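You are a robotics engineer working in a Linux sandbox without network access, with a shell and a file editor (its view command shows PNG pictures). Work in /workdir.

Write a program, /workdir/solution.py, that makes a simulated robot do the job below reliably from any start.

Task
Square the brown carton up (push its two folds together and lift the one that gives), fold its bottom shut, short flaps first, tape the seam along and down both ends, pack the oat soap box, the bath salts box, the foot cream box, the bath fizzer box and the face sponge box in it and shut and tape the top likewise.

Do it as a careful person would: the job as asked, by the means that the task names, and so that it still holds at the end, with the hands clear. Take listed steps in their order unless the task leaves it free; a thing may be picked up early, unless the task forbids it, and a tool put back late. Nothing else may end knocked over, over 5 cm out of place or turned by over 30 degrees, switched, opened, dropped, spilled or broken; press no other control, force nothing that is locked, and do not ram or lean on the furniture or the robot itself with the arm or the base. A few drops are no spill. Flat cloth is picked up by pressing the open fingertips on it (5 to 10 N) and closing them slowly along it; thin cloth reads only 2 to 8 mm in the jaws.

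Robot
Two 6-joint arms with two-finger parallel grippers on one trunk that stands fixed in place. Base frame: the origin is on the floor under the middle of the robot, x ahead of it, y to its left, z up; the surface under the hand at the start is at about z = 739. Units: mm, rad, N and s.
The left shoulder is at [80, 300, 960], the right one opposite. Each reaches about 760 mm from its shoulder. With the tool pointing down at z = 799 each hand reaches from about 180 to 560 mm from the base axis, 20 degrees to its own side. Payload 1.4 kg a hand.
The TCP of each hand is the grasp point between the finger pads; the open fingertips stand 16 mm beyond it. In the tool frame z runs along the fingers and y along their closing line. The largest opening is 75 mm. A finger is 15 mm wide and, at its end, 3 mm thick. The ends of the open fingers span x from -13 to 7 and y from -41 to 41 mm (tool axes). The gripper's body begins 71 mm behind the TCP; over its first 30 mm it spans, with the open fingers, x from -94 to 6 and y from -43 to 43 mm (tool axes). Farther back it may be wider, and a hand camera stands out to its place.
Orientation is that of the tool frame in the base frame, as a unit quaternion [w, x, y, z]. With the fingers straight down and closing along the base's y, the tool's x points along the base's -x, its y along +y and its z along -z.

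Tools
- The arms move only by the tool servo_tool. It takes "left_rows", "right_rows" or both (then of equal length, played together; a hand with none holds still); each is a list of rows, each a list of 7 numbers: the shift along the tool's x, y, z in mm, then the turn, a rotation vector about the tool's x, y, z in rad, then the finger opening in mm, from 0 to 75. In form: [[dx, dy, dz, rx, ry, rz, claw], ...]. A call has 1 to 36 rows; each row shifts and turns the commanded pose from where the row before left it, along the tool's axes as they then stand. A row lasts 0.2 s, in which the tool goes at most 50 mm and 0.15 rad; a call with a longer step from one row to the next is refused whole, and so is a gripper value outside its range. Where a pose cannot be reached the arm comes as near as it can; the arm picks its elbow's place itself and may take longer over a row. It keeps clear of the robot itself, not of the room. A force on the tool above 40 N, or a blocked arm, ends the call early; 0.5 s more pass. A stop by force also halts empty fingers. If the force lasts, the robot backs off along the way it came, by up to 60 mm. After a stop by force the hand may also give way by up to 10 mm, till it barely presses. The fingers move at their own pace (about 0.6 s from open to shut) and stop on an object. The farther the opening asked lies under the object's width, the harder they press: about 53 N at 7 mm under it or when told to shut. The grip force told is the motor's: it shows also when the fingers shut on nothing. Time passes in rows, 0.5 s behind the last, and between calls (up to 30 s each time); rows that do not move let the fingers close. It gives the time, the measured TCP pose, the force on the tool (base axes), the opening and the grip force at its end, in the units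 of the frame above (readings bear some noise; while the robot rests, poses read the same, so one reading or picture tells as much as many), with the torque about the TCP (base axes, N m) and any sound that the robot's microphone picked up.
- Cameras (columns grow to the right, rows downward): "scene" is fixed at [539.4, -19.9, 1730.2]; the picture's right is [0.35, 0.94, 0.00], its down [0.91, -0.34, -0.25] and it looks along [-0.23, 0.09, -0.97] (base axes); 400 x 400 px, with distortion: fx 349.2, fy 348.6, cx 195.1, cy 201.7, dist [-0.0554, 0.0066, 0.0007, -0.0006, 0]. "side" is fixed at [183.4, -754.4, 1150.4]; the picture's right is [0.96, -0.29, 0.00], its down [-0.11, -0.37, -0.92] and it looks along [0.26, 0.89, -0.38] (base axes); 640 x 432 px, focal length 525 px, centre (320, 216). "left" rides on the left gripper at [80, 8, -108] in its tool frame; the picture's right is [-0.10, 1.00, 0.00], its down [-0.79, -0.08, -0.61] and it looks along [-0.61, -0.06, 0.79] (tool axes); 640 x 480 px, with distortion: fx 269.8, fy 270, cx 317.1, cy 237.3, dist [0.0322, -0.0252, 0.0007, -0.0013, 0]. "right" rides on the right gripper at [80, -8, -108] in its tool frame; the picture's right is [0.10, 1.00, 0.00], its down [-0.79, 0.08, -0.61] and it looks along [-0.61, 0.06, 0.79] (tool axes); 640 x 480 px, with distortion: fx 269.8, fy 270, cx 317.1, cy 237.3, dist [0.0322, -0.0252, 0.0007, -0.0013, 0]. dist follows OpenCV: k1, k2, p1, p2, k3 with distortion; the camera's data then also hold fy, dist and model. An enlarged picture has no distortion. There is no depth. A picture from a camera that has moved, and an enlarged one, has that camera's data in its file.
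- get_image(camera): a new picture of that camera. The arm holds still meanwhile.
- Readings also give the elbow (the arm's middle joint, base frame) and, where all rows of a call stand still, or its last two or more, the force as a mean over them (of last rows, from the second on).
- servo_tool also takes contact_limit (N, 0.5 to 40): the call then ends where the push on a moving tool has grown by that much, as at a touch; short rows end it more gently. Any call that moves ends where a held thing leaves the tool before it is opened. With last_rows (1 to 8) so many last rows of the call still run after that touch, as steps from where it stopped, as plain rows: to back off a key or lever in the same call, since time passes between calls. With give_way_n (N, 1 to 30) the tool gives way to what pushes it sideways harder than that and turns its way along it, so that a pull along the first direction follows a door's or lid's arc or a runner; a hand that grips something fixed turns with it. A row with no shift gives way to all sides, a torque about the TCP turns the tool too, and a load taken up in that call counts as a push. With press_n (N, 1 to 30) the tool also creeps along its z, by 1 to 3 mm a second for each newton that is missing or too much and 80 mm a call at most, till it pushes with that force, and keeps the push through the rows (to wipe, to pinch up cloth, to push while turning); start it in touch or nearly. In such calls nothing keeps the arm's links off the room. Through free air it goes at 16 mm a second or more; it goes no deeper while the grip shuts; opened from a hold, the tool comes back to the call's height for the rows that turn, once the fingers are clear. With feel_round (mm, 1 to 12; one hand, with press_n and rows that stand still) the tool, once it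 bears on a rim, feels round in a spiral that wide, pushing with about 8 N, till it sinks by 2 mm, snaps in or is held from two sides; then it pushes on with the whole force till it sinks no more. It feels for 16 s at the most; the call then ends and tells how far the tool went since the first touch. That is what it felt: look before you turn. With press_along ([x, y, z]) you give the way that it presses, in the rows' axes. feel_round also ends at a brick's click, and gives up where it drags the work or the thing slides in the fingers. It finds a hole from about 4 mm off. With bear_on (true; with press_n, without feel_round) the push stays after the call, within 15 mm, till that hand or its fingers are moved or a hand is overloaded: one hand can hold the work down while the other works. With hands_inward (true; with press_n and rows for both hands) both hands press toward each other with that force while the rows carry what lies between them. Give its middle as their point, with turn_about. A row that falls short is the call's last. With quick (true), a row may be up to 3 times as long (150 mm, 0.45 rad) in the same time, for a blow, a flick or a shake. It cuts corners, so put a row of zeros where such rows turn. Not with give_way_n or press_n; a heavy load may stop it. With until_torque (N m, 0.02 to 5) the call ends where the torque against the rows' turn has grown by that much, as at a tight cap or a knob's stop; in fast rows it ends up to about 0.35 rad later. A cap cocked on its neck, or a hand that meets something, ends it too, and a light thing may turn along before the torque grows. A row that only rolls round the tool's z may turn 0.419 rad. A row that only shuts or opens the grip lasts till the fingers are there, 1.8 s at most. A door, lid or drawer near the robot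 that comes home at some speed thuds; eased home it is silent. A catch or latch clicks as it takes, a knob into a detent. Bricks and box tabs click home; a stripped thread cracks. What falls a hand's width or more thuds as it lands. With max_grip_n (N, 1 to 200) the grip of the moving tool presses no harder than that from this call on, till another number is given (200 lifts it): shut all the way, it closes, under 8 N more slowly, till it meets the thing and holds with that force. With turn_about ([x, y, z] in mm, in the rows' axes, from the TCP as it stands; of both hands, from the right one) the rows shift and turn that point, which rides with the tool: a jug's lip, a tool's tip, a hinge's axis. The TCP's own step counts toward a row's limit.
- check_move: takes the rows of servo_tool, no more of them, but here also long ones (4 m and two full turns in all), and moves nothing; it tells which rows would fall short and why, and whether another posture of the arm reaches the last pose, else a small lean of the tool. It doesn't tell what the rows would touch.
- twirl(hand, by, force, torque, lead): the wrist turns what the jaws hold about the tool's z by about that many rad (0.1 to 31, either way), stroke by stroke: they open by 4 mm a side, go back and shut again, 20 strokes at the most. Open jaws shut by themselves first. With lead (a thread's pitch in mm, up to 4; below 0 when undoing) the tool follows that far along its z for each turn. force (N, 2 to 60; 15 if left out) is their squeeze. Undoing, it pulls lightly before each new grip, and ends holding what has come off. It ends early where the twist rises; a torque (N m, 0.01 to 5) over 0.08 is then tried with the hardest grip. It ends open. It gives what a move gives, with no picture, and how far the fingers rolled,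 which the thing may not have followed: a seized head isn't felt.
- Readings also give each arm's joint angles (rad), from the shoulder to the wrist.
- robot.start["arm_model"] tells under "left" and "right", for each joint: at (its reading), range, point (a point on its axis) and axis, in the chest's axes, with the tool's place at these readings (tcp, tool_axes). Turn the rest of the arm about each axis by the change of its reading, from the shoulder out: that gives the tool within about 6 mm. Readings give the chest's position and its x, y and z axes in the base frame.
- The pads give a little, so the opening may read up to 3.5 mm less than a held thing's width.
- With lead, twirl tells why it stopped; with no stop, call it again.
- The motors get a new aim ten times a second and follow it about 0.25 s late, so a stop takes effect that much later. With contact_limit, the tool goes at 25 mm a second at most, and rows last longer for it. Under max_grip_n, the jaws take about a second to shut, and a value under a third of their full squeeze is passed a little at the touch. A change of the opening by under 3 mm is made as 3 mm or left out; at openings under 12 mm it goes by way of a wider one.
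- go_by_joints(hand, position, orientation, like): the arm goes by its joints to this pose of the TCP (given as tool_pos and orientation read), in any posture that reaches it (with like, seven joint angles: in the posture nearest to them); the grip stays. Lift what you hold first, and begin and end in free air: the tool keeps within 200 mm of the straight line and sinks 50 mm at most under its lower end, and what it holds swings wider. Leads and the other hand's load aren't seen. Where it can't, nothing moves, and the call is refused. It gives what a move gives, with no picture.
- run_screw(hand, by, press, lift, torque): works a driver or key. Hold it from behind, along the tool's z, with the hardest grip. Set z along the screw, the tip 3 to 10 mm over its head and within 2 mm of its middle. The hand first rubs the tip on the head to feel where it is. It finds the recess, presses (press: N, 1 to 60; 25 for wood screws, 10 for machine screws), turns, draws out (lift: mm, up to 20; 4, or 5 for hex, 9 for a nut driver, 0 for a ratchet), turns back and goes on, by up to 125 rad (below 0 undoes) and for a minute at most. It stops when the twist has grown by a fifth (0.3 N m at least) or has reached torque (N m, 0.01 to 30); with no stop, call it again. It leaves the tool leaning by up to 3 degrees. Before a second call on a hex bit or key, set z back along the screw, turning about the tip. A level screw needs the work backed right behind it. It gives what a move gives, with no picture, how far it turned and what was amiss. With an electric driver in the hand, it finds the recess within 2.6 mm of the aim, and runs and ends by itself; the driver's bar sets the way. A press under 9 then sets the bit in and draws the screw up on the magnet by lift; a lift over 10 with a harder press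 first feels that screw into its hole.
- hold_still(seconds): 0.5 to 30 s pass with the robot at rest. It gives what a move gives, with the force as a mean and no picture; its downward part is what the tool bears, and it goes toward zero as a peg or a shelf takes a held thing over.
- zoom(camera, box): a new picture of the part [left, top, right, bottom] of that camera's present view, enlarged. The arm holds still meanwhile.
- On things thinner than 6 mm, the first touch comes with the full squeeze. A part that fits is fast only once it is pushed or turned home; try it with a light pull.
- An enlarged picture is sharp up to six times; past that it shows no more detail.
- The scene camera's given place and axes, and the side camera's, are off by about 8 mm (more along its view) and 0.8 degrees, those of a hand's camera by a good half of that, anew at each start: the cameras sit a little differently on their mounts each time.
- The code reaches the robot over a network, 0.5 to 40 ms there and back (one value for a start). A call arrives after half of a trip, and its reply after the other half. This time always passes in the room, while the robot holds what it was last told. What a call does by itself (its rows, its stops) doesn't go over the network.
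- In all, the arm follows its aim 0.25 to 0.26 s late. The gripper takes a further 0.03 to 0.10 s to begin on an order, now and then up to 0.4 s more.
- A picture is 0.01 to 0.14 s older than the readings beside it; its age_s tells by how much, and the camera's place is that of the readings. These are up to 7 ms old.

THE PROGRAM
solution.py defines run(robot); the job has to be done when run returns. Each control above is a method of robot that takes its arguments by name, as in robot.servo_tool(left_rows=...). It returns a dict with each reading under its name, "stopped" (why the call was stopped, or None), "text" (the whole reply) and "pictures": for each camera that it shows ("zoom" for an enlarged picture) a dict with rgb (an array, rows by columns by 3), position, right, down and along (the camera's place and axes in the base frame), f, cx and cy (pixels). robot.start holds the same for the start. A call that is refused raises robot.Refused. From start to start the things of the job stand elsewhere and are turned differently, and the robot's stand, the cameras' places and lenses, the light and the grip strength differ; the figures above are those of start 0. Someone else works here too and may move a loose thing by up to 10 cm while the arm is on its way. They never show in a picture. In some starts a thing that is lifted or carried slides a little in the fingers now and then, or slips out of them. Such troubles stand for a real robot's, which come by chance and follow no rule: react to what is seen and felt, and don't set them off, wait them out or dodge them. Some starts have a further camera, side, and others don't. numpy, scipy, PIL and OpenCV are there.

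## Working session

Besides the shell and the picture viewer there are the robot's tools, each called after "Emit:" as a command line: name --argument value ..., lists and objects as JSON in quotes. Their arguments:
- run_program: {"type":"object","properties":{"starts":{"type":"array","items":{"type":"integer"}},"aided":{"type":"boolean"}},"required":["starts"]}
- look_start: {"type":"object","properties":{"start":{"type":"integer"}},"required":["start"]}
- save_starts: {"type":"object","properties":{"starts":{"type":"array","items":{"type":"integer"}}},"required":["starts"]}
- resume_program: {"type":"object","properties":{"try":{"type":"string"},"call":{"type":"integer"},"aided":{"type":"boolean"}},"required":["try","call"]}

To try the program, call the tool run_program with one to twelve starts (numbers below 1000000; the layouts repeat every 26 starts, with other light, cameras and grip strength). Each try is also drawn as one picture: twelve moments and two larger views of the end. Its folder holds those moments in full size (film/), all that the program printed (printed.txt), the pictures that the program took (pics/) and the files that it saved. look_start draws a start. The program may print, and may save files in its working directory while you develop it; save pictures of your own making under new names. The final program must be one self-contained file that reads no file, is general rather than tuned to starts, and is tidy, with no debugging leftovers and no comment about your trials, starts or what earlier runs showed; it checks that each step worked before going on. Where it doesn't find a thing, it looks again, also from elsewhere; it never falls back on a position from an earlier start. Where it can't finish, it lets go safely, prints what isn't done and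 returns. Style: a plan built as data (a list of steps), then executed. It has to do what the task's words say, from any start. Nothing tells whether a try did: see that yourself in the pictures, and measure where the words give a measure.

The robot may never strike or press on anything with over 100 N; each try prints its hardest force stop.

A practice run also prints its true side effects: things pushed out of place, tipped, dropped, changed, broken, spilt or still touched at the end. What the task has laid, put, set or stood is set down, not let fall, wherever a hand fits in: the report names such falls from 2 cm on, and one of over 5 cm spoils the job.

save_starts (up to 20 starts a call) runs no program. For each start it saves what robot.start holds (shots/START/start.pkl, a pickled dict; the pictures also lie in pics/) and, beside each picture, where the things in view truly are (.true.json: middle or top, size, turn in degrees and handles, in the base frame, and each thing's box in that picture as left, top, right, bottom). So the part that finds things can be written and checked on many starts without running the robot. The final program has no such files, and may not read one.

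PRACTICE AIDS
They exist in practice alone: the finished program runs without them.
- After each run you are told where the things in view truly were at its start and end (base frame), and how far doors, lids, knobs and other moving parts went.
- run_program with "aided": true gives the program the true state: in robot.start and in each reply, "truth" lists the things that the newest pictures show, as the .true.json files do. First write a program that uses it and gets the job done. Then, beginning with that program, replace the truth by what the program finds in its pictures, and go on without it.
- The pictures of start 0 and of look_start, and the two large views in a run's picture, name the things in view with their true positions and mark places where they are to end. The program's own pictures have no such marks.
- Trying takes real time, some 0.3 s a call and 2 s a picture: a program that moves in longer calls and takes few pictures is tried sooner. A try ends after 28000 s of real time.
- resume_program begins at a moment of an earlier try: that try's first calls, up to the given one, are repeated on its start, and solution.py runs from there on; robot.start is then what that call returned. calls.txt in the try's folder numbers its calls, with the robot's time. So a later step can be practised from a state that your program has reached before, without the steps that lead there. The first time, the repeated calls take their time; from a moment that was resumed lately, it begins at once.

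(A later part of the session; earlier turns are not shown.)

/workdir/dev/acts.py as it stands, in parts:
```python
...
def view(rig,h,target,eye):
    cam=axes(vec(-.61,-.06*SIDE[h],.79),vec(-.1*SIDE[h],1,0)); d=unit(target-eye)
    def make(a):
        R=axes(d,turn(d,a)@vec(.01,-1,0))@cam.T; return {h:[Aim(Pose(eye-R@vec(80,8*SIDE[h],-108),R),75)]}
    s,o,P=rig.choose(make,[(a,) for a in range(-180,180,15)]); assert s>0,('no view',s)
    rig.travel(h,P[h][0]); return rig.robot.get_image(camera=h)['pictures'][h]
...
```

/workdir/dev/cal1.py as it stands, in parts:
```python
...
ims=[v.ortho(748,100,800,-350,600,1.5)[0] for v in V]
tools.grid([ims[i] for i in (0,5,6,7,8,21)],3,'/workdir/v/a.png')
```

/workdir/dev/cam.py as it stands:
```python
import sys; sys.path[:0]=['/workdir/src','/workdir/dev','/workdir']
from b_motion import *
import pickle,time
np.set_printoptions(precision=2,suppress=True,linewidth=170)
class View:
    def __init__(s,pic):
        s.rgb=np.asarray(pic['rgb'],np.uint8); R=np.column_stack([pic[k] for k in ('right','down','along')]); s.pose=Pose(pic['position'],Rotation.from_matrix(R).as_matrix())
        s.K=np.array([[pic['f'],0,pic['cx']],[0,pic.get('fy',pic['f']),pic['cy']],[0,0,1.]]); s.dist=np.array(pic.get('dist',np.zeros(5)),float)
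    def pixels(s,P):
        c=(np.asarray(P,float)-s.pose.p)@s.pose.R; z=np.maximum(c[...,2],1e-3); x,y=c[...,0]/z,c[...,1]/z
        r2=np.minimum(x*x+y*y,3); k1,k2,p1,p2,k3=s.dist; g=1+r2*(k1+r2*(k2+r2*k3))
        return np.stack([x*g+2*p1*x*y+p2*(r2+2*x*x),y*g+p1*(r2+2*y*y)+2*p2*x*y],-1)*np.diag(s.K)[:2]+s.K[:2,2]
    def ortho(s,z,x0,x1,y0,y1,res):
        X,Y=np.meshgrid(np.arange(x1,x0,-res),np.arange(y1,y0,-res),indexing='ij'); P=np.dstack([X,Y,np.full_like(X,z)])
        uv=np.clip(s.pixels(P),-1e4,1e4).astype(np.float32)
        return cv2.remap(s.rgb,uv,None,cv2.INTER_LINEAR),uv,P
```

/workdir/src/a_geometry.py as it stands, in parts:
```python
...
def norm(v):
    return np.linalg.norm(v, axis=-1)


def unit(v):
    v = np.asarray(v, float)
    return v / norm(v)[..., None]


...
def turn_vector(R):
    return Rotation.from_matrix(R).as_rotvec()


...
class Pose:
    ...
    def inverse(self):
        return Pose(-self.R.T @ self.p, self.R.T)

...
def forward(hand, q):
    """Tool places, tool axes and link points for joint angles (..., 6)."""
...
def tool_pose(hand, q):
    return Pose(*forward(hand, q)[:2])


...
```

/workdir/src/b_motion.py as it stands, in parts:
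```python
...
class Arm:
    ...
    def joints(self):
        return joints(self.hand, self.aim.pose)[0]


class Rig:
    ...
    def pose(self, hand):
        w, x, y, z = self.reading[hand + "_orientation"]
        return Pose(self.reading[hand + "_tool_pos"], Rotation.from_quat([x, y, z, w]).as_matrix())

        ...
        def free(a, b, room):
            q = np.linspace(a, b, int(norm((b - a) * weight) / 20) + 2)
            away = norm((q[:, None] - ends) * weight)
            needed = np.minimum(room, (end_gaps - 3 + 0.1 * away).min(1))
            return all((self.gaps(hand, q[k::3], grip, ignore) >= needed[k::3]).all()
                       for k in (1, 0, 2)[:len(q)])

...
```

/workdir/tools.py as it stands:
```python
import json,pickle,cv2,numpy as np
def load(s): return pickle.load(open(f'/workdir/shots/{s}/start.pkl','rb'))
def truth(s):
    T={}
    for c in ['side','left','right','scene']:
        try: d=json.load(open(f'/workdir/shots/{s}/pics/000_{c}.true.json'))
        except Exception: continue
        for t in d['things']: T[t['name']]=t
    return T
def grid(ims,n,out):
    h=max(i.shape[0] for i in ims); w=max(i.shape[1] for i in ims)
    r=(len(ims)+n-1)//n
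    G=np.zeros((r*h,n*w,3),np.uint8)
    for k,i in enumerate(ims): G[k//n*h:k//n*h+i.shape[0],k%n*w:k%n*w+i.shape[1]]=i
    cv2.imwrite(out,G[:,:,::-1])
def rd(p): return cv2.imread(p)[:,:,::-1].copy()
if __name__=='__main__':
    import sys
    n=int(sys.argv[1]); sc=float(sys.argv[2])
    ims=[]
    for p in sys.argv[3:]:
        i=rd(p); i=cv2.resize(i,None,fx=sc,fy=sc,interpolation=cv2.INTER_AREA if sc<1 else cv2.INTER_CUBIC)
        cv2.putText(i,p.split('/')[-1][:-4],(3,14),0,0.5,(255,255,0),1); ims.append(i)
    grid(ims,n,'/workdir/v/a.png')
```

```bash
cd /workdir/dev && cat > cal3.py <<'EOF'
from cam import *
from scipy.sparse import csgraph, coo_matrix
D=pickle.load(open('/workdir/runs/052_start10/views.pkl','rb'))[1:]
V=[View(d['pic']) for d in D]; E,F,off=pickle.load(open('/tmp/m.pkl','rb'))
I=np.concatenate([np.full(len(e[2]),e[0]) for e in E]); J=np.concatenate([np.full(len(e[2]),e[1]) for e in E])
A=unit(np.c_[np.vstack([e[2] for e in E]),np.ones(len(I))]); B=unit(np.c_[np.vstack([e[3] for e in E]),np.ones(len(I))])
P0=np.array([v.pose.p for v in V]); R0=np.array([v.pose.R for v in V])
def poses(x):
    x=x.reshape(-1,6); x=np.vstack([x[:1]]*3+[x]); return P0+x[:,:3],Rotation.from_rotvec(x[:,3:]).as_matrix()@R0
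def epi(P,R):
    r1=np.einsum('nij,nj->ni',R[I],A); r2=np.einsum('nij,nj->ni',R[J],B); b=unit(P[J]-P[I])
    return 270*(np.cross(r1,r2)*b).sum(1)/np.sqrt(norm(np.cross(r1,b))**2+norm(np.cross(r2,b))**2)
def gn(f,x,sig,scales):
    for c in scales:
        r=f(x); w=1/(1+(r/c)**2)/max(c,.5)**2
        Jm=np.array([(f(x+1e-3*sig*e)-r)/1e-3 for e in np.eye(len(x))]).T
        H=Jm.T@(Jm*w[:,None])+np.eye(len(x)); x=x-sig*np.linalg.solve(H,Jm.T@(w*r)+x/sig)
        print('%.2f'%np.median(np.abs(f(x))),end=' ')
    print(); return x,np.sqrt(np.diag(np.linalg.inv(H)))*sig
if __name__=='__main__':
    sig=np.array([[5]*3+[.008]*3]+[[10]*3+[.05]*3]*32).ravel()
    x,sd=gn(lambda x:epi(*poses(x)),np.zeros(len(sig)),sig,[30,20,10,5,3,2,1,1,.5,.5,.3,.3])
    P,R=poses(x); r=epi(P,R); print(x[:3],np.degrees(x[3:6]))
    out=[]
    for k in range(4,36):
        h=D[k]['kind']; q=np.delete(D[k]['reading'][h+'_joint angles'],2); T=tool_pose(h,q); mount=T.inverse()@V[k].pose
        Tt=Pose(P[k],R[k])@mount.inverse(); qt=joints(h,Tt)[0]; m=(I==k)|(J==k)
        print(h[0],q,'dq',np.degrees(qt-q),'dp',(Tt.p-T.p).round(0),'%.2f'%np.median(np.abs(r[m])),m.sum())
    pickle.dump((P,R),open('/tmp/free.pkl','wb'))
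EOF
python3 cal3.py
```

```text
0.71 0.45 0.28 0.19 0.16 0.15 0.14 0.14 0.14 0.14 0.14 0.14 
[-7.62  1.46 -2.42] [ 0.03 -0.04  0.4 ]
l [ 0.1   0.73  1.22  1.4   1.31 -0.78] dq [-0.28 -1.46  2.59 -2.6   0.96 -3.49] dp [ 3.  6. -3.] 0.21 229
l [ 0.02  0.55  1.37  1.07  1.47 -1.75] dq [ 0.07 -0.62  0.82 -1.14  0.57 -3.19] dp [4. 1. 2.] 0.26 326
l [-0.32  0.26  1.9   0.9   1.29 -0.67] dq [-0.87 -0.65  1.32 -1.45  0.05 -4.14] dp [-1.  7. -3.] 0.17 473
l [ 1.29 -0.5   2.25  1.06  2.3  -0.79] dq [ 2.91 -0.23  0.09  1.22  2.94 -0.34] dp [-3. -1.  6.] 0.21 665
l [0.02 0.07 2.11 0.5  0.59 1.68] dq [ 0.68 -1.94  2.09 -1.55  1.3  -2.49] dp [-8. -2. -3.] 0.20 551
l [0.66 0.43 1.53 1.07 1.46 0.48] dq [ 0.81 -1.92  3.42 -2.71  2.06 -2.37] dp [-3.  5. -5.] 0.16 716
l [ 1.17  0.38  1.94  1.17  2.82 -1.73] dq [ 1.4   2.16 -0.99  2.62  1.77  2.26] dp [-5. -8. -1.] 0.16 1353
l [-0.14 -0.48  2.2   0.74  1.81 -1.66] dq [-1.64 -0.94 -0.03 -0.28 -1.21 -4.07] dp [0. 5. 6.] 0.14 816
l [ 1.32  1.02  1.03  1.32  2.57 -0.42] dq [ 0.96  0.19  1.48 -1.17  2.18 -1.51] dp [-3. -3. -1.] 0.23 429
l [ 1.42 -1.26  2.69  0.9   2.57 -1.75] dq [ 8.44  2.09 -1.73  6.04  7.48  5.68] dp [-7. -1. 11.] 0.16 1378
l [ 0.73  0.35  2.15  0.68  2.54 -1.44] dq [ 0.76 -0.39  0.58 -1.17  1.61 -2.52] dp [ 2. -5.  4.] 0.17 638
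l [0.69 0.18 1.45 1.37 1.62 1.83] dq [ 2.34 -1.81  2.65 -1.66  2.49 -1.12] dp [-9. -2. -3.] 0.20 666
l [-0.74 -1.01  2.88  0.72  0.46  1.92] dq [-2.51 -1.05 -0.29  4.01 -1.29 -7.16] dp [-7. -2.  0.] 0.16 1702
l [-0.24 -0.73  2.66  0.59  0.82  0.36] dq [-2.18 -1.9   1.24  0.83 -0.86 -4.77] dp [-4.  6. -4.] 0.19 761
l [-0.08 -1.11  3.06  0.    0.74  1.43] dq [-0.47 -5.56  0.93  2.71  0.41 -2.45] dp [-5.  2. -1.] 0.17 747
l [ 0.01 -1.22  3.06  0.09  0.87  1.58] dq [ 0.18 -6.01  0.74  3.32  1.04 -2.42] dp [-5.  1. -0.] 0.16 889
r [ 0.79 -0.8   2.28  1.13  1.5   1.35] dq [-2.33  2.68 -0.54  3.08 -0.32  2.93] dp [ 1. -7. -8.] 0.12 1233
r [-0.64  0.4   1.97  1.06  0.3   1.36] dq [ 1.08  2.56 -3.09  1.62 -0.67  8.66] dp [15. -3. -2.] 0.14 1041
r [ 0.99 -1.12  2.4   1.1   1.72  1.81] dq [ 2.44  1.43 -0.34  3.88  1.47  6.42] dp [ -5.  -5. -10.] 0.12 1126
r [-0.17 -0.21  2.54  0.68  0.43  0.68] dq [ 0.53  3.7  -3.02  3.02  0.34  6.16] dp [9. 1. 4.] 0.12 1398
r [-0.5  -0.07  2.7   0.21  0.28  1.17] dq [ 1.4   2.87 -1.62 -2.24  0.23 11.07] dp [14. -2.  1.] 0.12 1336
r [ 0.36  0.54  1.5   1.04  2.29 -0.84] dq [-0.07  2.97 -3.67  6.22  0.94  5.86] dp [-8. -3. -1.] 0.10 1128
r [-0.84 -0.17  2.13  1.38  1.19 -0.9 ] dq [ 3.31  1.18 -1.23  3.59 -0.85  8.36] dp [ 1. 21.  9.] 0.11 984
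r [0.04 0.7  1.67 0.61 0.22 1.1 ] dq [-0.56  3.85 -7.02  9.59  0.55  3.47] dp [16. -3.  1.] 0.13 1427
r [ 1.46 -0.65  2.78  0.55  2.89 -1.68] dq [ 3.16  5.02 -1.13 11.34  1.72 14.5 ] dp [-8. -6. -8.] 0.12 1965
r [-0.02  0.92  0.92  1.31  1.08  1.77] dq [ 0.04  0.67 -2.68  6.84  0.31  4.21] dp [-12.  -1.   5.] 0.15 45
r [ 0.82  0.53  1.59  0.75  1.94 -0.8 ] dq [-0.87  2.41 -2.27  5.56  1.24  4.51] dp [ -6. -17.  -8.] 0.13 609
r [ 0.02  0.63  1.49  1.17  1.41 -0.22] dq [ 0.72  3.43 -6.02  7.23  0.53  6.03] dp [-4.  7.  9.] 0.10 1364
r [-0.18  0.77  1.78  0.49  0.28  1.67] dq [ 0.02  3.05 -5.48  6.1   0.44  6.35] dp [16. -3. -4.] 0.15 728
r [ 0.77  0.08  1.75  1.27  2.28 -0.62] dq [-0.51  2.28 -1.12  4.45  1.22  5.41] dp [-7. -9. -2.] 0.10 1230
r [ 0.38  0.59  1.35  0.95  2.08 -1.65] dq [-0.27  2.18 -3.05  5.95  1.22  4.98] dp [-11.  -9.  -4.] 0.11 470
r [ 0.47  0.1   1.88  0.88  1.76 -1.68] dq [-0.89  1.94 -1.63  4.85  1.24  4.47] dp [-10. -15.  -7.] 0.12 926
```

```bash
cd /workdir/dev && cat > cal4.py <<'EOF'
from cal3 import *
P,R=pickle.load(open('/tmp/free.pkl','rb'))
Q=np.array([np.delete(d['reading'][(d['kind'] if d['kind'] in SIDE else 'left')+'_joint angles'],2) for d in D])
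MT={}
for k in range(4,36):
    h=D[k]['kind']; w,x,y,z=D[k]['reading'][h+'_orientation']; Tr=Pose(D[k]['reading'][h+'_tool_pos'],Rotation.from_quat([x,y,z,w]).as_matrix())
    T=tool_pose(h,Q[k]); mount=Tr.inverse()@V[k].pose; MT.setdefault(h,[]).append(mount); Q[k]=joints(h,V[k].pose@MT[h][0].inverse())[0]
    e=Tr.inverse()@Pose(P[k],R[k])@mount.inverse(); e2=T.inverse()@Tr
    if __name__=='__main__': print(h[0],Q[k],'tool',e.p.round(0),np.degrees(turn_vector(e.R)).round(1),'world',(Tr.R@np.degrees(turn_vector(e.R))).round(1),mount.p.round(1))
EOF
python3 cal4.py
```

```text
l [ 0.1   0.73  1.22  1.4   1.31 -0.78] tool [3. 7. 1.] [-1.7 -0.4  3.6] world [ 0.1 -2.4 -3.2] [  79.1    9.1 -108. ]
l [ 0.02  0.55  1.36  1.08  1.47 -1.75] tool [ 1.  4. -2.] [-0.8  0.7  3.4] world [ 1.  -1.3 -3.1] [  79.1    9.2 -108.4]
l [-0.32  0.26  1.9   0.9   1.29 -0.67] tool [4. 7. 1.] [-0.7 -0.7  3.5] world [ 1.  -1.7 -3.1] [  79.     9.2 -108.4]
l [ 1.29 -0.5   2.25  1.07  2.29 -0.79] tool [-1.  3. -7.] [-2.2  0.7  3.1] world [ 2.  -2.4 -2.2] [  79.4    8.7 -108.1]
l [0.02 0.06 2.11 0.5  0.6  1.68] tool [2. 9. 1.] [ 0.4 -1.   4. ] world [ 1.7 -3.5 -1.3] [  79.     9.1 -108.3]
l [0.66 0.42 1.53 1.07 1.46 0.48] tool [4. 5. 4.] [-1.3 -1.9  3.3] world [ 0.9 -2.6 -2.9] [  79.4    9.  -108.1]
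l [ 1.17  0.38  1.94  1.17  2.82 -1.73] tool [-0.  6. -7.] [0.2 2.3 1.7] world [ 2.2 -1.1 -1.4] [  79.3    8.7 -107.9]
l [-0.14 -0.48  2.2   0.75  1.81 -1.66] tool [ 6.  4. -3.] [-1.  -0.1  2.6] world [ 1.6 -0.1 -2.2] [  79.3    9.2 -108.5]
l [ 1.32  1.01  1.03  1.32  2.57 -0.42] tool [-3. -1. -3.] [-2.4  0.5  2.4] world [ 2.2 -1.5 -2.2] [  79.     8.9 -108.4]
l [ 1.43 -1.26  2.69  0.91  2.57 -1.74] tool [  4.   8. -10.] [-2.   2.   2.9] world [ 1.7 -3.4 -1.3] [  79.3    8.9 -108.2]
l [ 0.73  0.35  2.14  0.69  2.54 -1.44] tool [ 2.  4. -5.] [-1.3  1.5  2.1] world [ 1.9 -0.2 -2.2] [  79.2    9.  -108.4]
l [0.69 0.18 1.45 1.37 1.63 1.83] tool [6. 8. 2.] [ 1.5 -1.8  3.4] world [ 1.5 -2.3 -3.1] [  79.5    9.1 -108.2]
l [-0.75 -1.01  2.87  0.73  0.46  1.91] tool [-0.  5. -5.] [0.8 0.2 3.8] world [ 3.  -2.4 -0.8] [  79.2    9.  -108.2]
l [-0.24 -0.74  2.66  0.59  0.82  0.36] tool [ 2.  8. -3.] [-0.1 -1.2  3.4] world [ 2.1 -2.7 -1.1] [  79.4    9.3 -108. ]
l [-0.08 -1.11  3.06  0.    0.74  1.43] tool [ 2.  2. -4.] [ 1.3 -1.1  3.8] world [ 2.  -3.6  0.3] [  79.4    9.1 -108. ]
l [ 0.01 -1.23  3.06  0.09  0.87  1.58] tool [ 2.  2. -4.] [ 1.5 -0.9  3.7] world [ 2.  -3.5  0.2] [  79.2    9.  -108.3]
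r [ 0.79 -0.8   2.28  1.13  1.5   1.34] tool [-4. -9.  5.] [5.1 0.2 5.4] world [-2.6  5.  -4.8] [  79.3   -7.5 -106.4]
r [-0.64  0.4   1.97  1.07  0.3   1.35] tool [ 1. 15.  5.] [1.2 0.5 9.4] world [ 5.4  7.6 -1.6] [  78.9   -7.8 -106.7]
r [ 0.99 -1.12  2.4   1.11  1.72  1.81] tool [ -1. -12.   2.] [ 4.4 -1.2  3.8] world [-1.7  4.7 -3.3] [  79.3   -7.7 -106.6]
r [-0.17 -0.21  2.54  0.68  0.43  0.68] tool [-5.  9.  1.] [1.6 1.3 9.3] world [ 1.5  9.2 -2.1] [  78.9   -7.6 -106.5]
r [-0.5  -0.07  2.7   0.22  0.28  1.16] tool [-6. 12.  6.] [0.9 0.5 9.7] world [ 5.2  8.2 -1.6] [  79.1   -7.9 -106.5]
r [ 0.36  0.54  1.5   1.04  2.29 -0.84] tool [5. 7. 1.] [-2.3  3.6  2.3] world [-1.4  1.2 -4.5] [  79.    -7.6 -106.6]
r [-0.84 -0.17  2.12  1.38  1.19 -0.9 ] tool [-2. 23. -0.] [-3.4  3.   6.7] world [ 4.3  5.3 -4.4] [  79.3   -7.7 -106.6]
r [0.04 0.7  1.67 0.61 0.22 1.1 ] tool [-9. 13. -3.] [ 1.1 -0.2  9.8] world [-0.8  9.8 -1.4] [  79.2   -7.7 -106.6]
r [ 1.46 -0.65  2.78  0.54  2.89 -1.68] tool [-6.  9. -6.] [-0.6  0.7 -1. ] world [-1.1 -0.4 -0.5] [  79.2   -7.6 -106.6]
r [-0.02  0.91  0.92  1.32  1.08  1.77] tool [ -1. -12.  -5.] [ 4.1 -1.3  6.5] world [-0.3  6.8 -3.7] [  79.1   -7.4 -106.9]
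r [ 0.82  0.52  1.59  0.75  1.94 -0.8 ] tool [16.  9.  5.] [-2.9  5.   3.2] world [-3.1  2.6 -5.2] [  79.6   -7.4 -106.4]
r [ 0.02  0.63  1.48  1.17  1.41 -0.22] tool [ 3.  9. -7.] [-0.1  4.7  6. ] world [-1.7  5.5 -5. ] [  79.2   -7.7 -106.4]
r [-0.18  0.77  1.78  0.49  0.28  1.67] tool [-4. 17.  2.] [ 1.  -0.6  9.9] world [ 1.5  9.6 -1.8] [  79.3   -7.7 -106.7]
r [ 0.77  0.08  1.75  1.27  2.28 -0.62] tool [9. 6. 2.] [-1.5  4.5  2.1] world [-2.3  0.6 -4.6] [  79.3   -7.7 -106.6]
r [ 0.38  0.59  1.35  0.94  2.08 -1.65] tool [ 3. 14.  3.] [-4.6  1.1  2.7] world [-1.3  2.3 -4.8] [  78.9   -7.5 -106.8]
r [ 0.48  0.1   1.88  0.88  1.76 -1.68] tool [ 7. 18.  3.] [-5.3  1.1  4.3] world [-2.   3.7 -5.4] [  79.1   -7.8 -106.6]
```

```bash
cd /workdir/dev && cat > cal5.py <<'EOF'
from cal4 import *
def grav(h,q):
    # potential of unit masses at link points
    def U(q):
        p,R,(sh,el,pi,wr,_,_)=forward(h,q); return np.array([el[2],pi[2],wr[2],(p+R@vec(-30,0,-100))[2]])
    return np.array([(U(q+1e-5*e)-U(q))/1e-5 for e in np.eye(6)])  # 6 x 4
G={k:grav(D[k]['kind'],Q[k])@vec(12,7,5,8)/1000 for k in range(4,36)}
def model(x,full=False):
    Pm,Rm=P0.copy(),R0.copy(); Pm[:4]+=x[:3]; Rm[:4]=Rotation.from_rotvec(x[3:6]).as_matrix()@R0[:4]
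    for k in range(4,36):
        h=D[k]['kind']; y=x[6:].reshape(2,-1)[int(h=='right')]
        q=Q[k]+y[:6]-y[12:18]*G[k]+y[18:24]*(Q[k]-vec(0,.3,1.58,1.26,1.57,0))
        base=Pose(SHOULDER*(1,SIDE[h],1)); c=base@Pose(y[24:27],Rotation.from_rotvec(y[27:30]).as_matrix())@base.inverse()@tool_pose(h,q)@MT[h][0]@Pose(y[6:9],Rotation.from_rotvec(y[9:12]).as_matrix()); Pm[k],Rm[k]=c.p,c.R
    return Pm,Rm
for name,s in (('off+mount',(.05,4,.01,1e-6,1e-6,1e-3,1e-6)),('+grav',(.05,4,.01,.02,1e-6,1e-3,1e-6)),('+grav+bigmount',(.05,15,.08,.02,1e-6,1e-3,1e-6)),('+gain',(.05,15,.08,.02,.03,1e-3,1e-6)),('+base',(.05,15,.08,.02,.03,10,.03))):
    sig=np.r_[[5]*3+[.008]*3,([s[0]]*6+[s[1]]*3+[s[2]]*3+[s[3]]*6+[s[4]]*6+[s[5]]*3+[s[6]]*3)*2]
    print(name); x,sd=gn(lambda x:epi(*model(x)),np.zeros(len(sig)),sig,[20,10,5,2,1,.5,.5])
    print(' scene',x[:3],np.degrees(x[3:6]))
    for y in x[6:].reshape(2,-1): print(' off',np.degrees(y[:6]),'mount',y[6:9],np.degrees(y[9:12]),'grav',np.degrees(y[12:18]),'gain%',y[18:24]*100,'base',y[24:27],np.degrees(y[27:30]))
EOF
python3 cal5.py
cd /workdir; python3 - <<'EOF'
import sys; sys.path.insert(0,'dev')
from cam import *
import tools
for s in range(8):
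    S=tools.load(s); o=[]
    for h in SIDE:
        v=View(S['pictures'][h]); w,x,y,z=S[h+'_orientation']; T=Pose(S[h+'_tool_pos'],Rotation.from_quat([x,y,z,w]).as_matrix()); m=T.inverse()@v.pose
        g=v.rgb.max(2)<50; lab,n=ndimage.label(g); k=lab==lab[450,320]
        tips=[]
        for a,b in ((150,320),(320,500)):
            yy,xx=np.nonzero(k[:,a:b]); tips+=[int(xx[yy.argmin()]+a),int(yy.min())]
        o+=[m.p.round(1),np.degrees(turn_vector(m.R)).round(1),tips,v.pixels(T@np.array([(0,-39,16),(0,39,16)])).ravel().round(0)]
    print(s,*o)
EOF
```

```text
off+mount
0.96 0.85 0.81 0.73 0.67 0.62 0.61 
 scene [ 15.65 -25.76  11.47] [ 0.27  0.26 -2.05]
 off [ 2.3   1.64 -1.8  -0.03  1.15 -3.23] mount [ 1.55 -3.57 -3.08] [-0.07  0.16  0.21] grav [ 0.  0. -0. -0.  0. -0.] gain% [ 0.  0. -0. -0. -0.  0.] base [-0.  0.  0.] [ 0. -0. -0.]
 off [-2.28  0.5   1.94  3.17  0.06  5.3 ] mount [ 5.05  5.41 -4.01] [0.34 0.19 0.12] grav [ 0.  0.  0. -0.  0.  0.] gain% [ 0.  0. -0.  0. -0.  0.] base [ 0. -0. -0.] [-0.  0. -0.]
+grav
0.90 0.79 0.76 0.71 0.66 0.62 0.59 
 scene [ 14.69 -26.17  -5.93] [ 0.5   0.66 -1.49]
 off [ 1.8   0.56 -1.4   0.09  1.14 -3.16] mount [ 1.01 -2.36 -0.44] [0.25 0.22 0.28] grav [ 0.    0.08  0.07  0.16  1.41 -2.58] gain% [ 0.  0. -0. -0.  0. -0.] base [-0. -0.  0.] [-0. -0. -0.]
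 off [-1.69  0.66  0.52  3.79 -0.08  5.32] mount [3.43 5.17 3.02] [0.68 0.21 0.23] grav [ 0.    0.    0.14 -0.02  1.18  0.3 ] gain% [ 0.  0.  0. -0. -0.  0.] base [ 0.  0. -0.] [-0.  0. -0.]
+grav+bigmount
0.88 0.78 0.76 0.71 0.66 0.62 0.59 
 scene [ 14.68 -26.17  -5.93] [ 0.51  0.66 -1.49]
 off [ 1.8   0.56 -1.4   0.09  1.13 -1.04] mount [ 5.64 -2.36 -0.44] [ 0.24 -1.07  1.97] grav [ 0.    0.08  0.08  0.16  1.41 -2.57] gain% [ 0.  0. -0. -0.  0. -0.] base [-0. -0.  0.] [-0. -0. -0.]
 off [-1.68  0.65  0.51  3.8  -0.08  2.07] mount [10.12  5.84  3.56] [ 0.68 -1.77  2.81] grav [ 0.    0.    0.14 -0.02  1.19  0.33] gain% [ 0.  0.  0. -0. -0.  0.] base [ 0.  0. -0.] [-0.  0. -0.]
+gain
0.72 0.58 0.56 0.53 0.52 0.50 0.49 
 scene [ 15.24 -16.63 -19.42] [ 0.35  0.95 -0.64]
 off [ 1.36  4.69 -0.7  -1.17  1.12 -1.18] mount [ 5.35 -2.09  0.22] [ 0.12 -0.82  1.46] grav [ 0.   -0.45  0.18  0.47  0.85 -2.  ] gain% [ 0.05  5.68 -1.03 -0.78 -0.33 -0.09] base [-0. -0.  0.] [-0. -0. -0.]
 off [-1.3   2.   -1.01  4.67 -0.17  2.4 ] mount [9.95 3.25 8.27] [ 0.91 -1.66  2.43] grav [ 0.   -0.11  0.17  0.   -3.36 -2.6 ] gain% [ 0.58  0.75 -0.54 -0.65 -4.47  0.07] base [ 0.  0. -0.] [-0.  0. -0.]
+base
0.70 0.53 0.51 0.49 0.48 0.47 0.46 
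 scene [-3.51 -2.73 -6.25] [ 0.03  0.1  -0.03]
 off [ 0.76  4.24 -0.13 -1.42  1.11 -1.02] mount [ 5.83 -1.25  1.95] [ 0.17 -0.93  1.49] grav [ 0.   -0.38  0.2   0.58  0.85 -1.01] gain% [-0.2   4.85 -1.52 -1.04 -0.88 -0.1 ] base [ 2.09  4.54 12.84] [-0.43 -1.88 -0.27]
 off [-0.25  1.72 -2.18  5.31 -0.18  2.34] mount [10.14  3.66  2.61] [ 0.67 -1.74  2.61] grav [ 0.   -0.09  0.27 -0.46 -3.26 -1.32] gain% [ 0.34  0.28 -0.63 -0.78 -3.62  0.14] base [12.    6.38 12.21] [-0.51 -0.63 -0.07]
0 [  79.3    9.1 -108.3] [-28.4 -31.3  91.8] [236, 213, 392, 200] [244. 219. 387. 208.] [  78.9   -7.8 -106.5] [-30.5 -27.7  81.2] [237, 193, 394, 207] [244. 209. 388. 221.]
1 [  79.1    9.1 -108. ] [-28.4 -31.5  91.8] [239, 208, 393, 195] [245. 219. 388. 207.] [  79.2   -7.7 -106.4] [-30.5 -27.9  81.1] [236, 198, 387, 209] [244. 209. 389. 221.]
2 [  79.1    9.  -108.4] [-28.4 -31.4  91.6] [238, 214, 353, 169] [245. 218. 387. 207.] [  79.6   -7.5 -106.4] [-30.6 -27.9  81. ] [229, 199, 378, 213] [244. 209. 388. 221.]
3 [  79.5    9.4 -108.1] [-28.3 -31.4  91.7] [300, 192, 327, 190] [244. 220. 387. 208.] [  79.3   -7.6 -106.4] [-30.4 -27.7  81.1] [238, 193, 458, 169] [244. 209. 388. 221.]
4 [  79.6    8.8 -108.2] [-28.5 -31.5  91.8] [249, 209, 394, 198] [245. 219. 388. 208.] [  79.1   -7.6 -106.6] [-30.6 -27.8  81.2] [238, 204, 378, 217] [244. 208. 388. 220.]
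5 [  79.2    9.5 -107.8] [-28.4 -31.4  91.7] [237, 207, 422, 153] [244. 219. 387. 208.] [  79.1   -7.6 -106.6] [-30.6 -27.7  81. ] [237, 197, 385, 210] [244. 208. 388. 221.]
6 [  79.4    9.  -108.4] [-28.4 -31.4  91.6] [233, 219, 387, 206] [245. 219. 387. 207.] [  79.3   -7.7 -106.7] [-30.6 -27.7  81. ] [245, 208, 384, 219] [244. 209. 388. 221.]
7 [  79.2    9.2 -107.8] [-28.5 -31.6  91.8] [239, 219, 391, 104] [244. 219. 387. 207.] [  79.4   -7.7 -106.4] [-30.7 -27.8  81.1] [252, 201, 397, 214] [244. 209. 388. 220.]
```

```bash
cd /workdir/dev && cat > cal6.py <<'EOF'
from cal4 import *
r=epi(P,R); ok=np.abs(r)<.8
a=np.concatenate([e[4] for e in E])[ok]; b=np.concatenate([e[5] for e in E])[ok]
N=off[-1]; view=np.repeat(np.arange(36),np.diff(off)); XY=np.vstack([f[1] for f in F])
n,lab=csgraph.connected_components(coo_matrix((np.ones(len(a)),(a,b)),(N,N)),directed=False)
use=np.unique(np.r_[a,b]); _,tr=np.unique(lab[use],return_inverse=True); vi=view[use]; ray=unit(np.c_[XY[use],np.ones(len(use))])
def tri(P,R,w=None):
    d=np.einsum('nij,nj->ni',R[vi],ray); M=(np.eye(3)-d[:,:,None]*d[:,None])*(1 if w is None else w[:,None,None])
    H=np.zeros((tr.max()+1,3,3)); g=np.zeros((tr.max()+1,3)); np.add.at(H,tr,M); np.add.at(g,tr,np.einsum('nij,nj->ni',M,P[vi]))
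    X=np.linalg.solve(H+1e-14*np.eye(3),g[...,None])[...,0]; c=np.einsum('nji,nj->ni',R[vi],X[tr]-P[vi]); return X,270*(unit(c)-ray),norm(c)
X,e,dist=tri(P,R); w=1/dist**2*1e4; X,e,dist=tri(P,R,w)
bad=np.zeros(len(X)); np.maximum.at(bad,tr,norm(e)); good=(bad<4)[tr]; print(len(X),good.mean(),np.median(norm(e)))
vi,ray,w=vi[good],ray[good],w[good]; _,tr=np.unique(tr[good],return_inverse=True)
def grav(h,q):
    def U(q):
        p,R,(sh,el,pi,wr,_,_)=forward(h,q); return np.array([el[2],pi[2],wr[2],(p+R@vec(-30,0,-100))[2]])
    return np.array([(U(q+1e-5*e)-U(q))/1e-5 for e in np.eye(6)])  # 6 x 4
G={k:grav(D[k]['kind'],Q[k])@vec(12,7,5,8)/1000 for k in range(4,36)}
def model(x):
    Pm,Rm=P0.copy(),R0.copy(); Pm[:4]+=x[:3]; Rm[:4]=Rotation.from_rotvec(x[3:6]).as_matrix()@R0[:4]
    for k in range(4,36):
        h=D[k]['kind']; y=x[6:30].reshape(2,-1)[int(h=='right')]
        q=Q[k]+y[:6]+x[30:].reshape(-1,6)[k-4]
        c=tool_pose(h,q)@MT[h][0]@Pose(y[6:9],Rotation.from_rotvec(y[9:12]).as_matrix()); Pm[k],Rm[k]=c.p,c.R
    return Pm,Rm
if __name__=='__main__':
    sig=np.r_[[5]*3+[.008]*3,([.05]*6+[3]*3+[.005]*3)*2,[.012]*192]
    x,sd=gn(lambda x:epi(*model(x)),np.zeros(len(sig)),sig,[20,5,2,1])
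    x,sd=gn(lambda x:tri(*model(x),w)[1].ravel(),x,sig,[2,1,.5,.5])
    print(' scene',x[:3],np.degrees(x[3:6]))
    for y in x[6:30].reshape(2,-1): print(' off',np.degrees(y[:6]),'mount',y[6:9],np.degrees(y[9:12]))
    X=tri(*model(x),w)[0]; m=(np.abs(X[:,2]-748)<15); print(np.histogram(X[m,2],range(733,764,2)))
    dq=np.degrees(x[30:].reshape(-1,6)); s=np.degrees(sd[30:].reshape(-1,6)); print(np.median(s,0))
    im=np.full((1000,1500,3),255,np.uint8)
    for k in range(32):
        for j in range(6):
            for row,val in ((0,(Q[k+4][j]-(JOINT_LOW[j]+JOINT_HIGH[j])/2)/2.1),(1,G[k+4][j]/(1,12,8,2.2,1.2,.12)[j])):
                cx,cy=125+250*j,125+250*(row*2+k//16); cv2.rectangle(im,(cx-124,cy-124),(cx+124,cy+124),(0,0,0)); cv2.line(im,(cx,cy-50),(cx,cy+50),(180,180,180)); cv2.line(im,(cx-124,cy),(cx+124,cy),(180,180,180))
                cv2.circle(im,(int(cx+120*val),int(cy-50*dq[k,j])),3,(200,0,0),-1)
    cv2.imwrite('/workdir/v/a.png',im); pickle.dump((x,model(x)),open('/tmp/ba.pkl','wb'))
EOF
time python3 cal6.py
```

```text
4511 0.9875283446712018 0.1790018532825474
0.50 0.21 0.18 0.16 
0.09 0.08 0.07 0.07 
 scene [12.22 -7.14 -0.44] [-0.41  0.56 -0.87]
 off [ 1.92  0.28 -1.53  0.42  1.02 -2.41] mount [ 2.02 -2.46 -3.03] [-0.04 -0.13 -0.12]
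 off [-1.06  1.53 -2.09  5.82  0.97  5.24] mount [ 4.56  4.26 -8.86] [-0.08  0.61  0.44]
(array([  9,   6,  15,  19,  15,  25,  51,  84, 195, 278, 238, 137,  78, 101, 111]), array([733, 735, 737, 739, 741, 743, 745, 747, 749, 751, 753, 755, 757, 759, 761, 763]))
[0.2  0.26 0.27 0.29 0.23 0.26]
real	0m13.128s
user	0m13.522s
sys	0m0.540s
```

View /workdir/v/a.png

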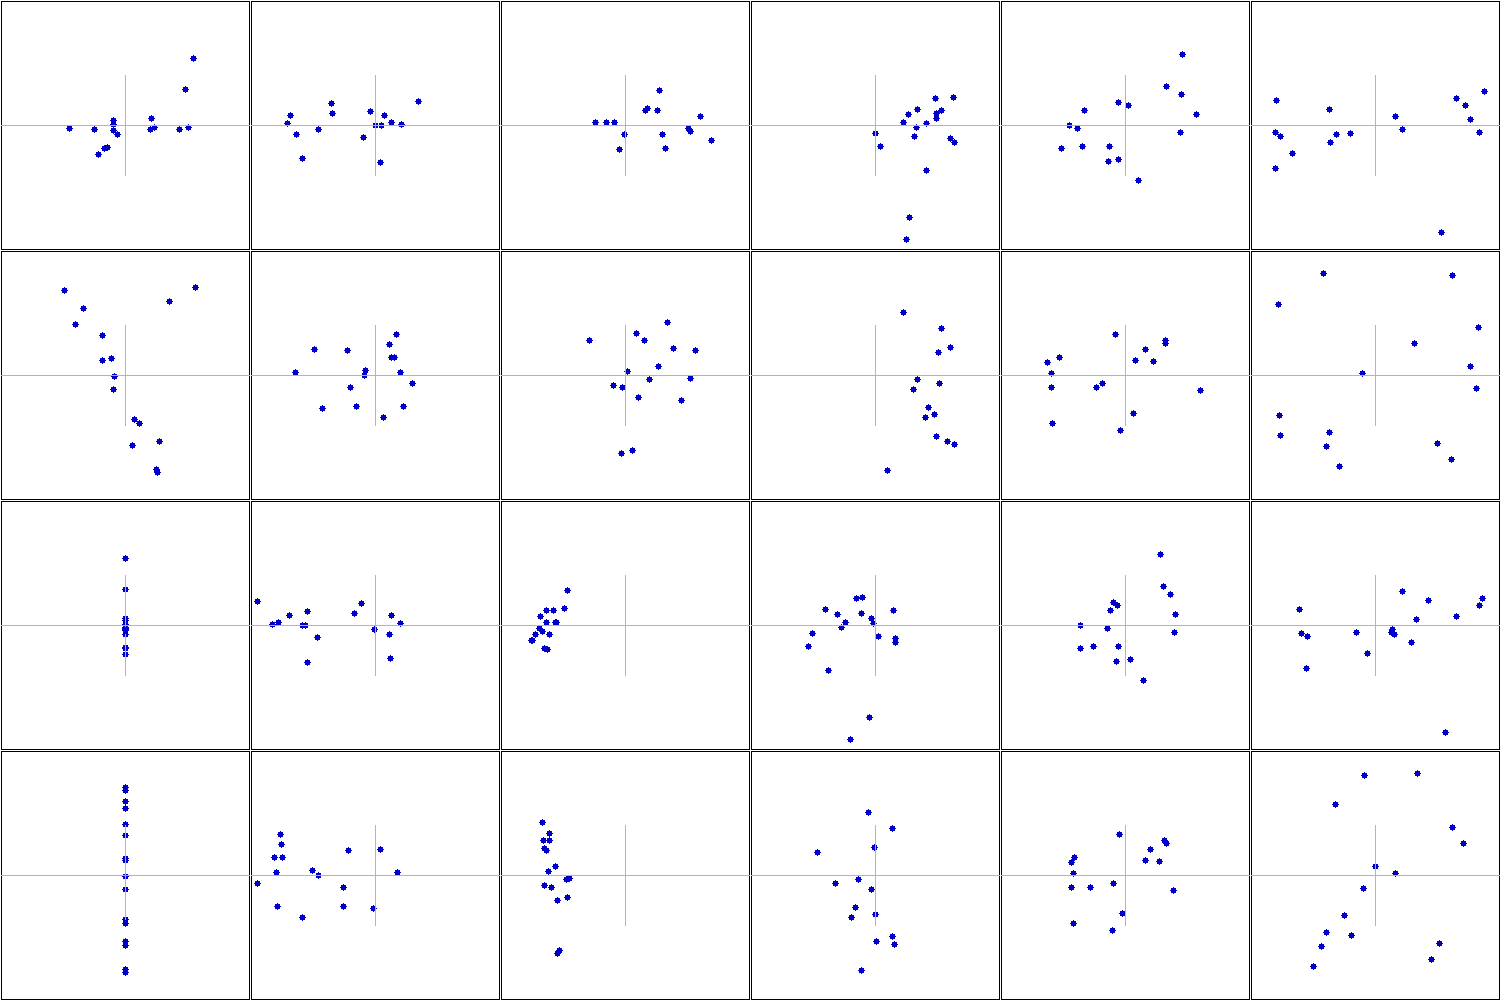

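```bash
cd /workdir/dev && cat > cal7.py <<'EOF'
from cal6 import *
import os
if not os.path.exists('/tmp/free2.pkl'):
    x,(Pb,Rb)=pickle.load(open('/tmp/ba.pkl','rb'))
    x=np.c_[Pb-P0,Rotation.from_matrix(Rb@np.swapaxes(R0,1,2)).as_rotvec()][3:].ravel()
    sig=np.array([[8]*3+[.01]*3]+[[20]*3+[.1]*3]*32).ravel()
    f=lambda x:tri(*poses(x),w)[1].ravel()
    x,sd=gn(f,x,sig,[1,.5,.5,.3,.3])
    r=f(x); ww=1/(1+(r/.3)**2)/.3**2; Jm=np.array([(f(x+1e-3*sig*e)-r)/1e-3 for e in np.eye(len(x))]).T/sig
    pickle.dump((x,Jm.T@(Jm*ww[:,None])),open('/tmp/free2.pkl','wb'))
x,H=pickle.load(open('/tmp/free2.pkl','rb')); Pf,Rf=poses(x)
ev,U=np.linalg.eigh(H*np.outer(*[np.tile([1,1,1,1/300,1/300,1/300],33)]*2)); L=(np.sqrt(np.maximum(ev,0)/(1+np.maximum(ev,0)*.09))[:,None]*U.T)/np.tile([1,1,1,1/300,1/300,1/300],33)
QH=vec(0,.3,1.58,1.26,1.57,0)
def screws(h):
    T=tool_pose(h,QH); S=[]
    for e in np.eye(6):
        d=tool_pose(h,QH+.5*e)@T.inverse(); a=turn_vector(d.R)/.5; p=np.linalg.lstsq(np.eye(3)-d.R,d.p,rcond=1e-6)[0]; S.append((a,p))
    pts=forward(h,QH)[2]; near=[pts[0],pts[0],pts[1],pts[2],pts[3],pts[3]]
    return [(a,p+a*(a@(n-p))) for (a,p),n in zip(S,near)],T
SC={h:screws(h) for h in SIDE}
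def about(p,rv,t=ZERO): R=Rotation.from_rotvec(rv).as_matrix(); return Pose(p-R@p+t,R)
names=dict(off=6,mount=6,grav=6,sign=6,gain=6,sin=12,tilt=18,shift=18,last=6)
def split(y):
    o={};i=0
    for n,c in names.items(): o[n]=y[i:i+c]; i+=c
    return o
def model(x):
    Pm,Rm=P0.copy(),R0.copy(); Pm[:4]+=x[:3]; Rm[:4]=Rotation.from_rotvec(x[3:6]).as_matrix()@R0[:4]
    for k in range(4,36):
        h=D[k]['kind']; y=split(x[6:].reshape(2,-1)[int(h=='right')])
        q=Q[k]+y['off']-y['grav']*G[k]-y['sign']*np.tanh(G[k]/vec(1,.5,.5,.1,.1,.02))+y['gain']*(Q[k]-QH)+y['sin'][:6]*np.sin(Q[k]-QH)+y['sin'][6:]*(np.cos(Q[k]-QH)-1)+y['last']*np.sign(Q[k]-Q[k-1])
        T=Pose()
        for j,(a,p) in enumerate(SC[h][0]): T=T@about(p,y['tilt'][3*j:3*j+3],y['shift'][3*j:3*j+3])@about(p,a*(q[j]-QH[j]))
        c=T@SC[h][1]@MT[h][0]@about(ZERO,y['mount'][3:],y['mount'][:3]); Pm[k],Rm[k]=c.p,c.R
    return Pm,Rm
def res(x):
    Pm,Rm=model(x)
    # align the free solution to the model by a similarity
    a,b=Pf[4:]-Pf[4:].mean(0),Pm[4:]-Pm[4:].mean(0); Ra=Rotation.align_vectors(a,b)[0].as_matrix(); s=np.sqrt((a*a).sum()/(b*b).sum())
    Pa=s*(Pm-Pm[4:].mean(0))@Ra.T+Pf[4:].mean(0)
    return np.c_[Pa-Pf,Rotation.from_matrix(Ra@Rm@np.swapaxes(Rf,1,2)).as_rotvec()][3:]
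prior=dict(off=[.05]*6,mount=[3]*3+[.005]*3,grav=[.003]*3+[.02]*3,sign=[.02]*6,gain=[.03]*6,sin=[.03]*12,tilt=[.03]*18,shift=[5]*18,last=[.01]*6)
if __name__=='__main__':
  for use in sys.argv[1:]:
    use=['off','mount']+use.split('+')
    sig=np.r_[[5]*3+[.008]*3,np.tile(np.concatenate([np.array(prior[n])*(n in use) for n in names]),2)]; on=sig>0
    def full(z): x=np.zeros(len(sig)); x[on]=z*sig[on]; return x
    z=optimize.least_squares(lambda z:np.r_[L@res(full(z)).ravel()/2,z],np.zeros(on.sum()),max_nfev=6).x; x=full(z); r=res(x)
    print(use,'chi %.0f'%((L@r.ravel())**2).sum(),'rms mm',np.median(norm(r[1:,:3]).reshape(2,-1),1),'deg',np.degrees(np.median(norm(r[1:,3:]).reshape(2,-1),1)),'scene',x[:3].round(),np.degrees(x[3:6]))
    for y in x[6:].reshape(2,-1): print('   ',*[(n,(v if n=='shift' else np.r_[v[:3],np.degrees(v[3:])] if n=='mount' else np.degrees(v)).round(1).tolist()) for n,v in split(y).items() if n in use])
EOF
time python3 cal7.py none grav sign tilt shift tilt+shift sin last
```

```text
4511 0.9875283446712018 0.1790018532825474
0.07 0.07 0.07 0.07 0.07 
['off', 'mount', 'none'] chi 5774 rms mm [1.85 3.54] deg [0.38 0.53] scene [ 19. -20.  -8.] [ 0.1   0.86 -1.11]
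    ('off', [2.0, 0.9, -1.8, 0.7, 1.1, -2.8]) ('mount', [1.5, -2.4, -0.9, -0.2, 0.0, 0.0])
    ('off', [-1.5, 1.6, -1.5, 5.8, 0.3, 5.2]) ('mount', [3.4, 1.4, -3.7, 0.2, 0.1, 0.1])
['off', 'mount', 'grav'] chi 4602 rms mm [1.47 3.73] deg [0.34 0.36] scene [ 23. -18. -12.] [ 0.02  1.13 -1.06]
    ('off', [2.1, 0.5, -0.5, 0.3, 1.1, -2.6]) ('mount', [2.0, -2.3, -1.7, -0.2, 0.0, -0.0]) ('grav', [0.0, 0.1, -0.2, 0.3, 0.2, -1.3])
    ('off', [-1.5, 1.3, -2.6, 5.3, 0.3, 5.3]) ('mount', [3.1, 1.9, -5.6, 0.7, 0.1, 0.1]) ('grav', [0.0, 0.1, 0.3, 0.6, 1.6, -2.1])
['off', 'mount', 'sign'] chi 4846 rms mm [1.8  3.52] deg [0.33 0.47] scene [ 21. -19. -10.] [ 0.05  1.03 -1.09]
    ('off', [2.1, 0.7, -1.3, 0.5, 1.1, -2.7]) ('mount', [1.8, -2.4, -1.5, -0.2, 0.0, 0.0]) ('sign', [0.0, 0.4, -0.2, 0.1, 0.1, -0.1])
    ('off', [-1.7, 1.4, -1.2, 5.6, 0.2, 5.1]) ('mount', [3.7, 1.6, -4.3, 0.5, 0.0, -0.0]) ('sign', [-0.0, 0.4, -0.2, 0.3, 0.4, 0.0])
['off', 'mount', 'tilt'] chi 3580 rms mm [1.24 3.32] deg [0.34 0.36] scene [-1. -8. -3.] [-0.46 -0.04 -1.  ]
    ('off', [0.0, 1.3, -0.9, 1.8, 0.7, -1.9]) ('mount', [1.9, -1.8, -1.1, -0.2, 0.0, -0.0]) ('tilt', [-0.6, -1.5, -0.0, 0.2, 0.5, -1.8, 0.0, -0.3, -0.1, -0.4, 0.7, -0.2, 0.3, -2.9, 0.0, 0.3, 0.0, -0.7])
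    ('off', [5.4, 0.6, -0.9, 3.2, 0.4, 3.8]) ('mount', [3.3, 2.0, -5.0, 0.3, 0.1, 0.0]) ('tilt', [-0.9, -0.6, 1.9, 0.3, 0.2, -8.7, 0.4, -0.3, -0.6, -0.2, 1.2, 0.0, -0.2, 1.5, 0.3, -0.2, -0.1, -1.4])
['off', 'mount', 'shift'] chi 4259 rms mm [1.12 4.32] deg [0.37 0.38] scene [ 6. -4. -5.] [0.34 0.91 0.15]
    ('off', [0.7, 1.1, -0.8, -0.5, 1.3, -2.9]) ('mount', [2.3, -1.8, -1.5, -0.2, 0.0, 0.0]) ('shift', [-10.1, 4.7, 3.9, -2.2, -0.0, 3.9, 1.4, -0.0, 0.0, -0.1, -0.0, 0.2, -0.7, -0.0, -2.0, -0.7, -1.0, 0.3])
    ('off', [-0.2, 1.1, -0.1, 4.8, 0.2, 5.2]) ('mount', [2.0, -0.7, -2.2, 0.2, 0.1, 0.1]) ('shift', [4.5, -0.8, 1.3, -1.2, 1.6, 1.3, 0.7, 1.6, -0.4, -0.9, 1.6, 3.5, 1.6, 1.6, -4.8, 1.6, -0.3, 3.7])
['off', 'mount', 'tilt', 'shift'] chi 3040 rms mm [0.96 3.  ] deg [0.37 0.37] scene [-1. -2. -1.] [-0.15  0.19 -0.27]
    ('off', [0.7, 0.9, -0.7, -0.2, 0.8, -1.9]) ('mount', [2.2, -2.0, -1.5, -0.2, 0.0, -0.0]) ('tilt', [-0.3, -1.2, -0.3, 0.2, 0.3, -0.3, -0.1, -0.2, -0.1, -0.5, -0.1, -0.1, 0.3, -0.1, -0.0, 0.3, 0.0, -0.7]) ('shift', [-4.1, 3.1, 0.4, -2.3, 0.2, 0.5, 1.1, 0.2, 0.1, 0.2, 0.2, 0.3, -0.4, 0.2, -1.3, -0.5, 0.1, -0.0])
    ('off', [-0.5, 0.5, -0.3, 3.0, 0.4, 3.8]) ('mount', [2.5, -0.2, -2.3, 0.3, 0.1, 0.1]) ('tilt', [-0.6, -0.3, -0.2, 0.6, 0.2, -0.3, 0.2, -0.1, -0.7, -0.4, 1.1, 0.1, -0.1, 1.2, 0.7, -0.1, -0.2, -1.4]) ('shift', [5.2, -1.5, 0.4, 0.1, 2.3, 0.3, 0.4, 2.4, -0.4, -2.5, 2.4, 2.4, 1.0, 2.3, -2.7, 1.0, 0.2, 4.7])
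['off', 'mount', 'sin'] chi 3767 rms mm [1.6  3.31] deg [0.31 0.49] scene [ 20. -18. -14.] [ 0.08  1.15 -0.97]
    ('off', [2.0, 0.5, -0.4, -0.0, 1.1, -2.5]) ('mount', [2.2, -1.4, -2.5, -0.2, 0.0, 0.0]) ('sin', [-0.1, -0.2, -0.8, -1.4, -0.2, 0.1, -0.1, -0.0, 0.8, 0.6, -0.1, 0.2])
    ('off', [-1.5, 1.6, -1.1, 5.5, 0.2, 5.4]) ('mount', [3.3, 2.0, -3.8, 0.5, 0.2, 0.1]) ('sin', [-0.3, -0.2, -1.1, -1.2, -0.7, -0.1, -1.4, 0.3, -1.3, 1.5, -0.1, -0.0])
['off', 'mount', 'last'] chi 4888 rms mm [1.68 3.26] deg [0.31 0.5 ] scene [ 21. -19. -11.] [ 0.04  1.01 -1.07]
    ('off', [2.0, 1.0, -1.6, 0.6, 1.1, -2.8]) ('mount', [1.4, -2.5, -0.9, -0.2, 0.0, -0.0]) ('last', [-0.1, 0.0, -0.1, -0.0, 0.0, 0.0])
    ('off', [-1.6, 1.7, -1.7, 6.0, 0.2, 5.1]) ('mount', [3.5, 1.8, -3.0, 0.3, 0.0, 0.0]) ('last', [-0.1, -0.0, -0.1, -0.2, -0.4, -0.1])
real	0m22.302s
user	0m25.710s
sys	0m0.861s
```

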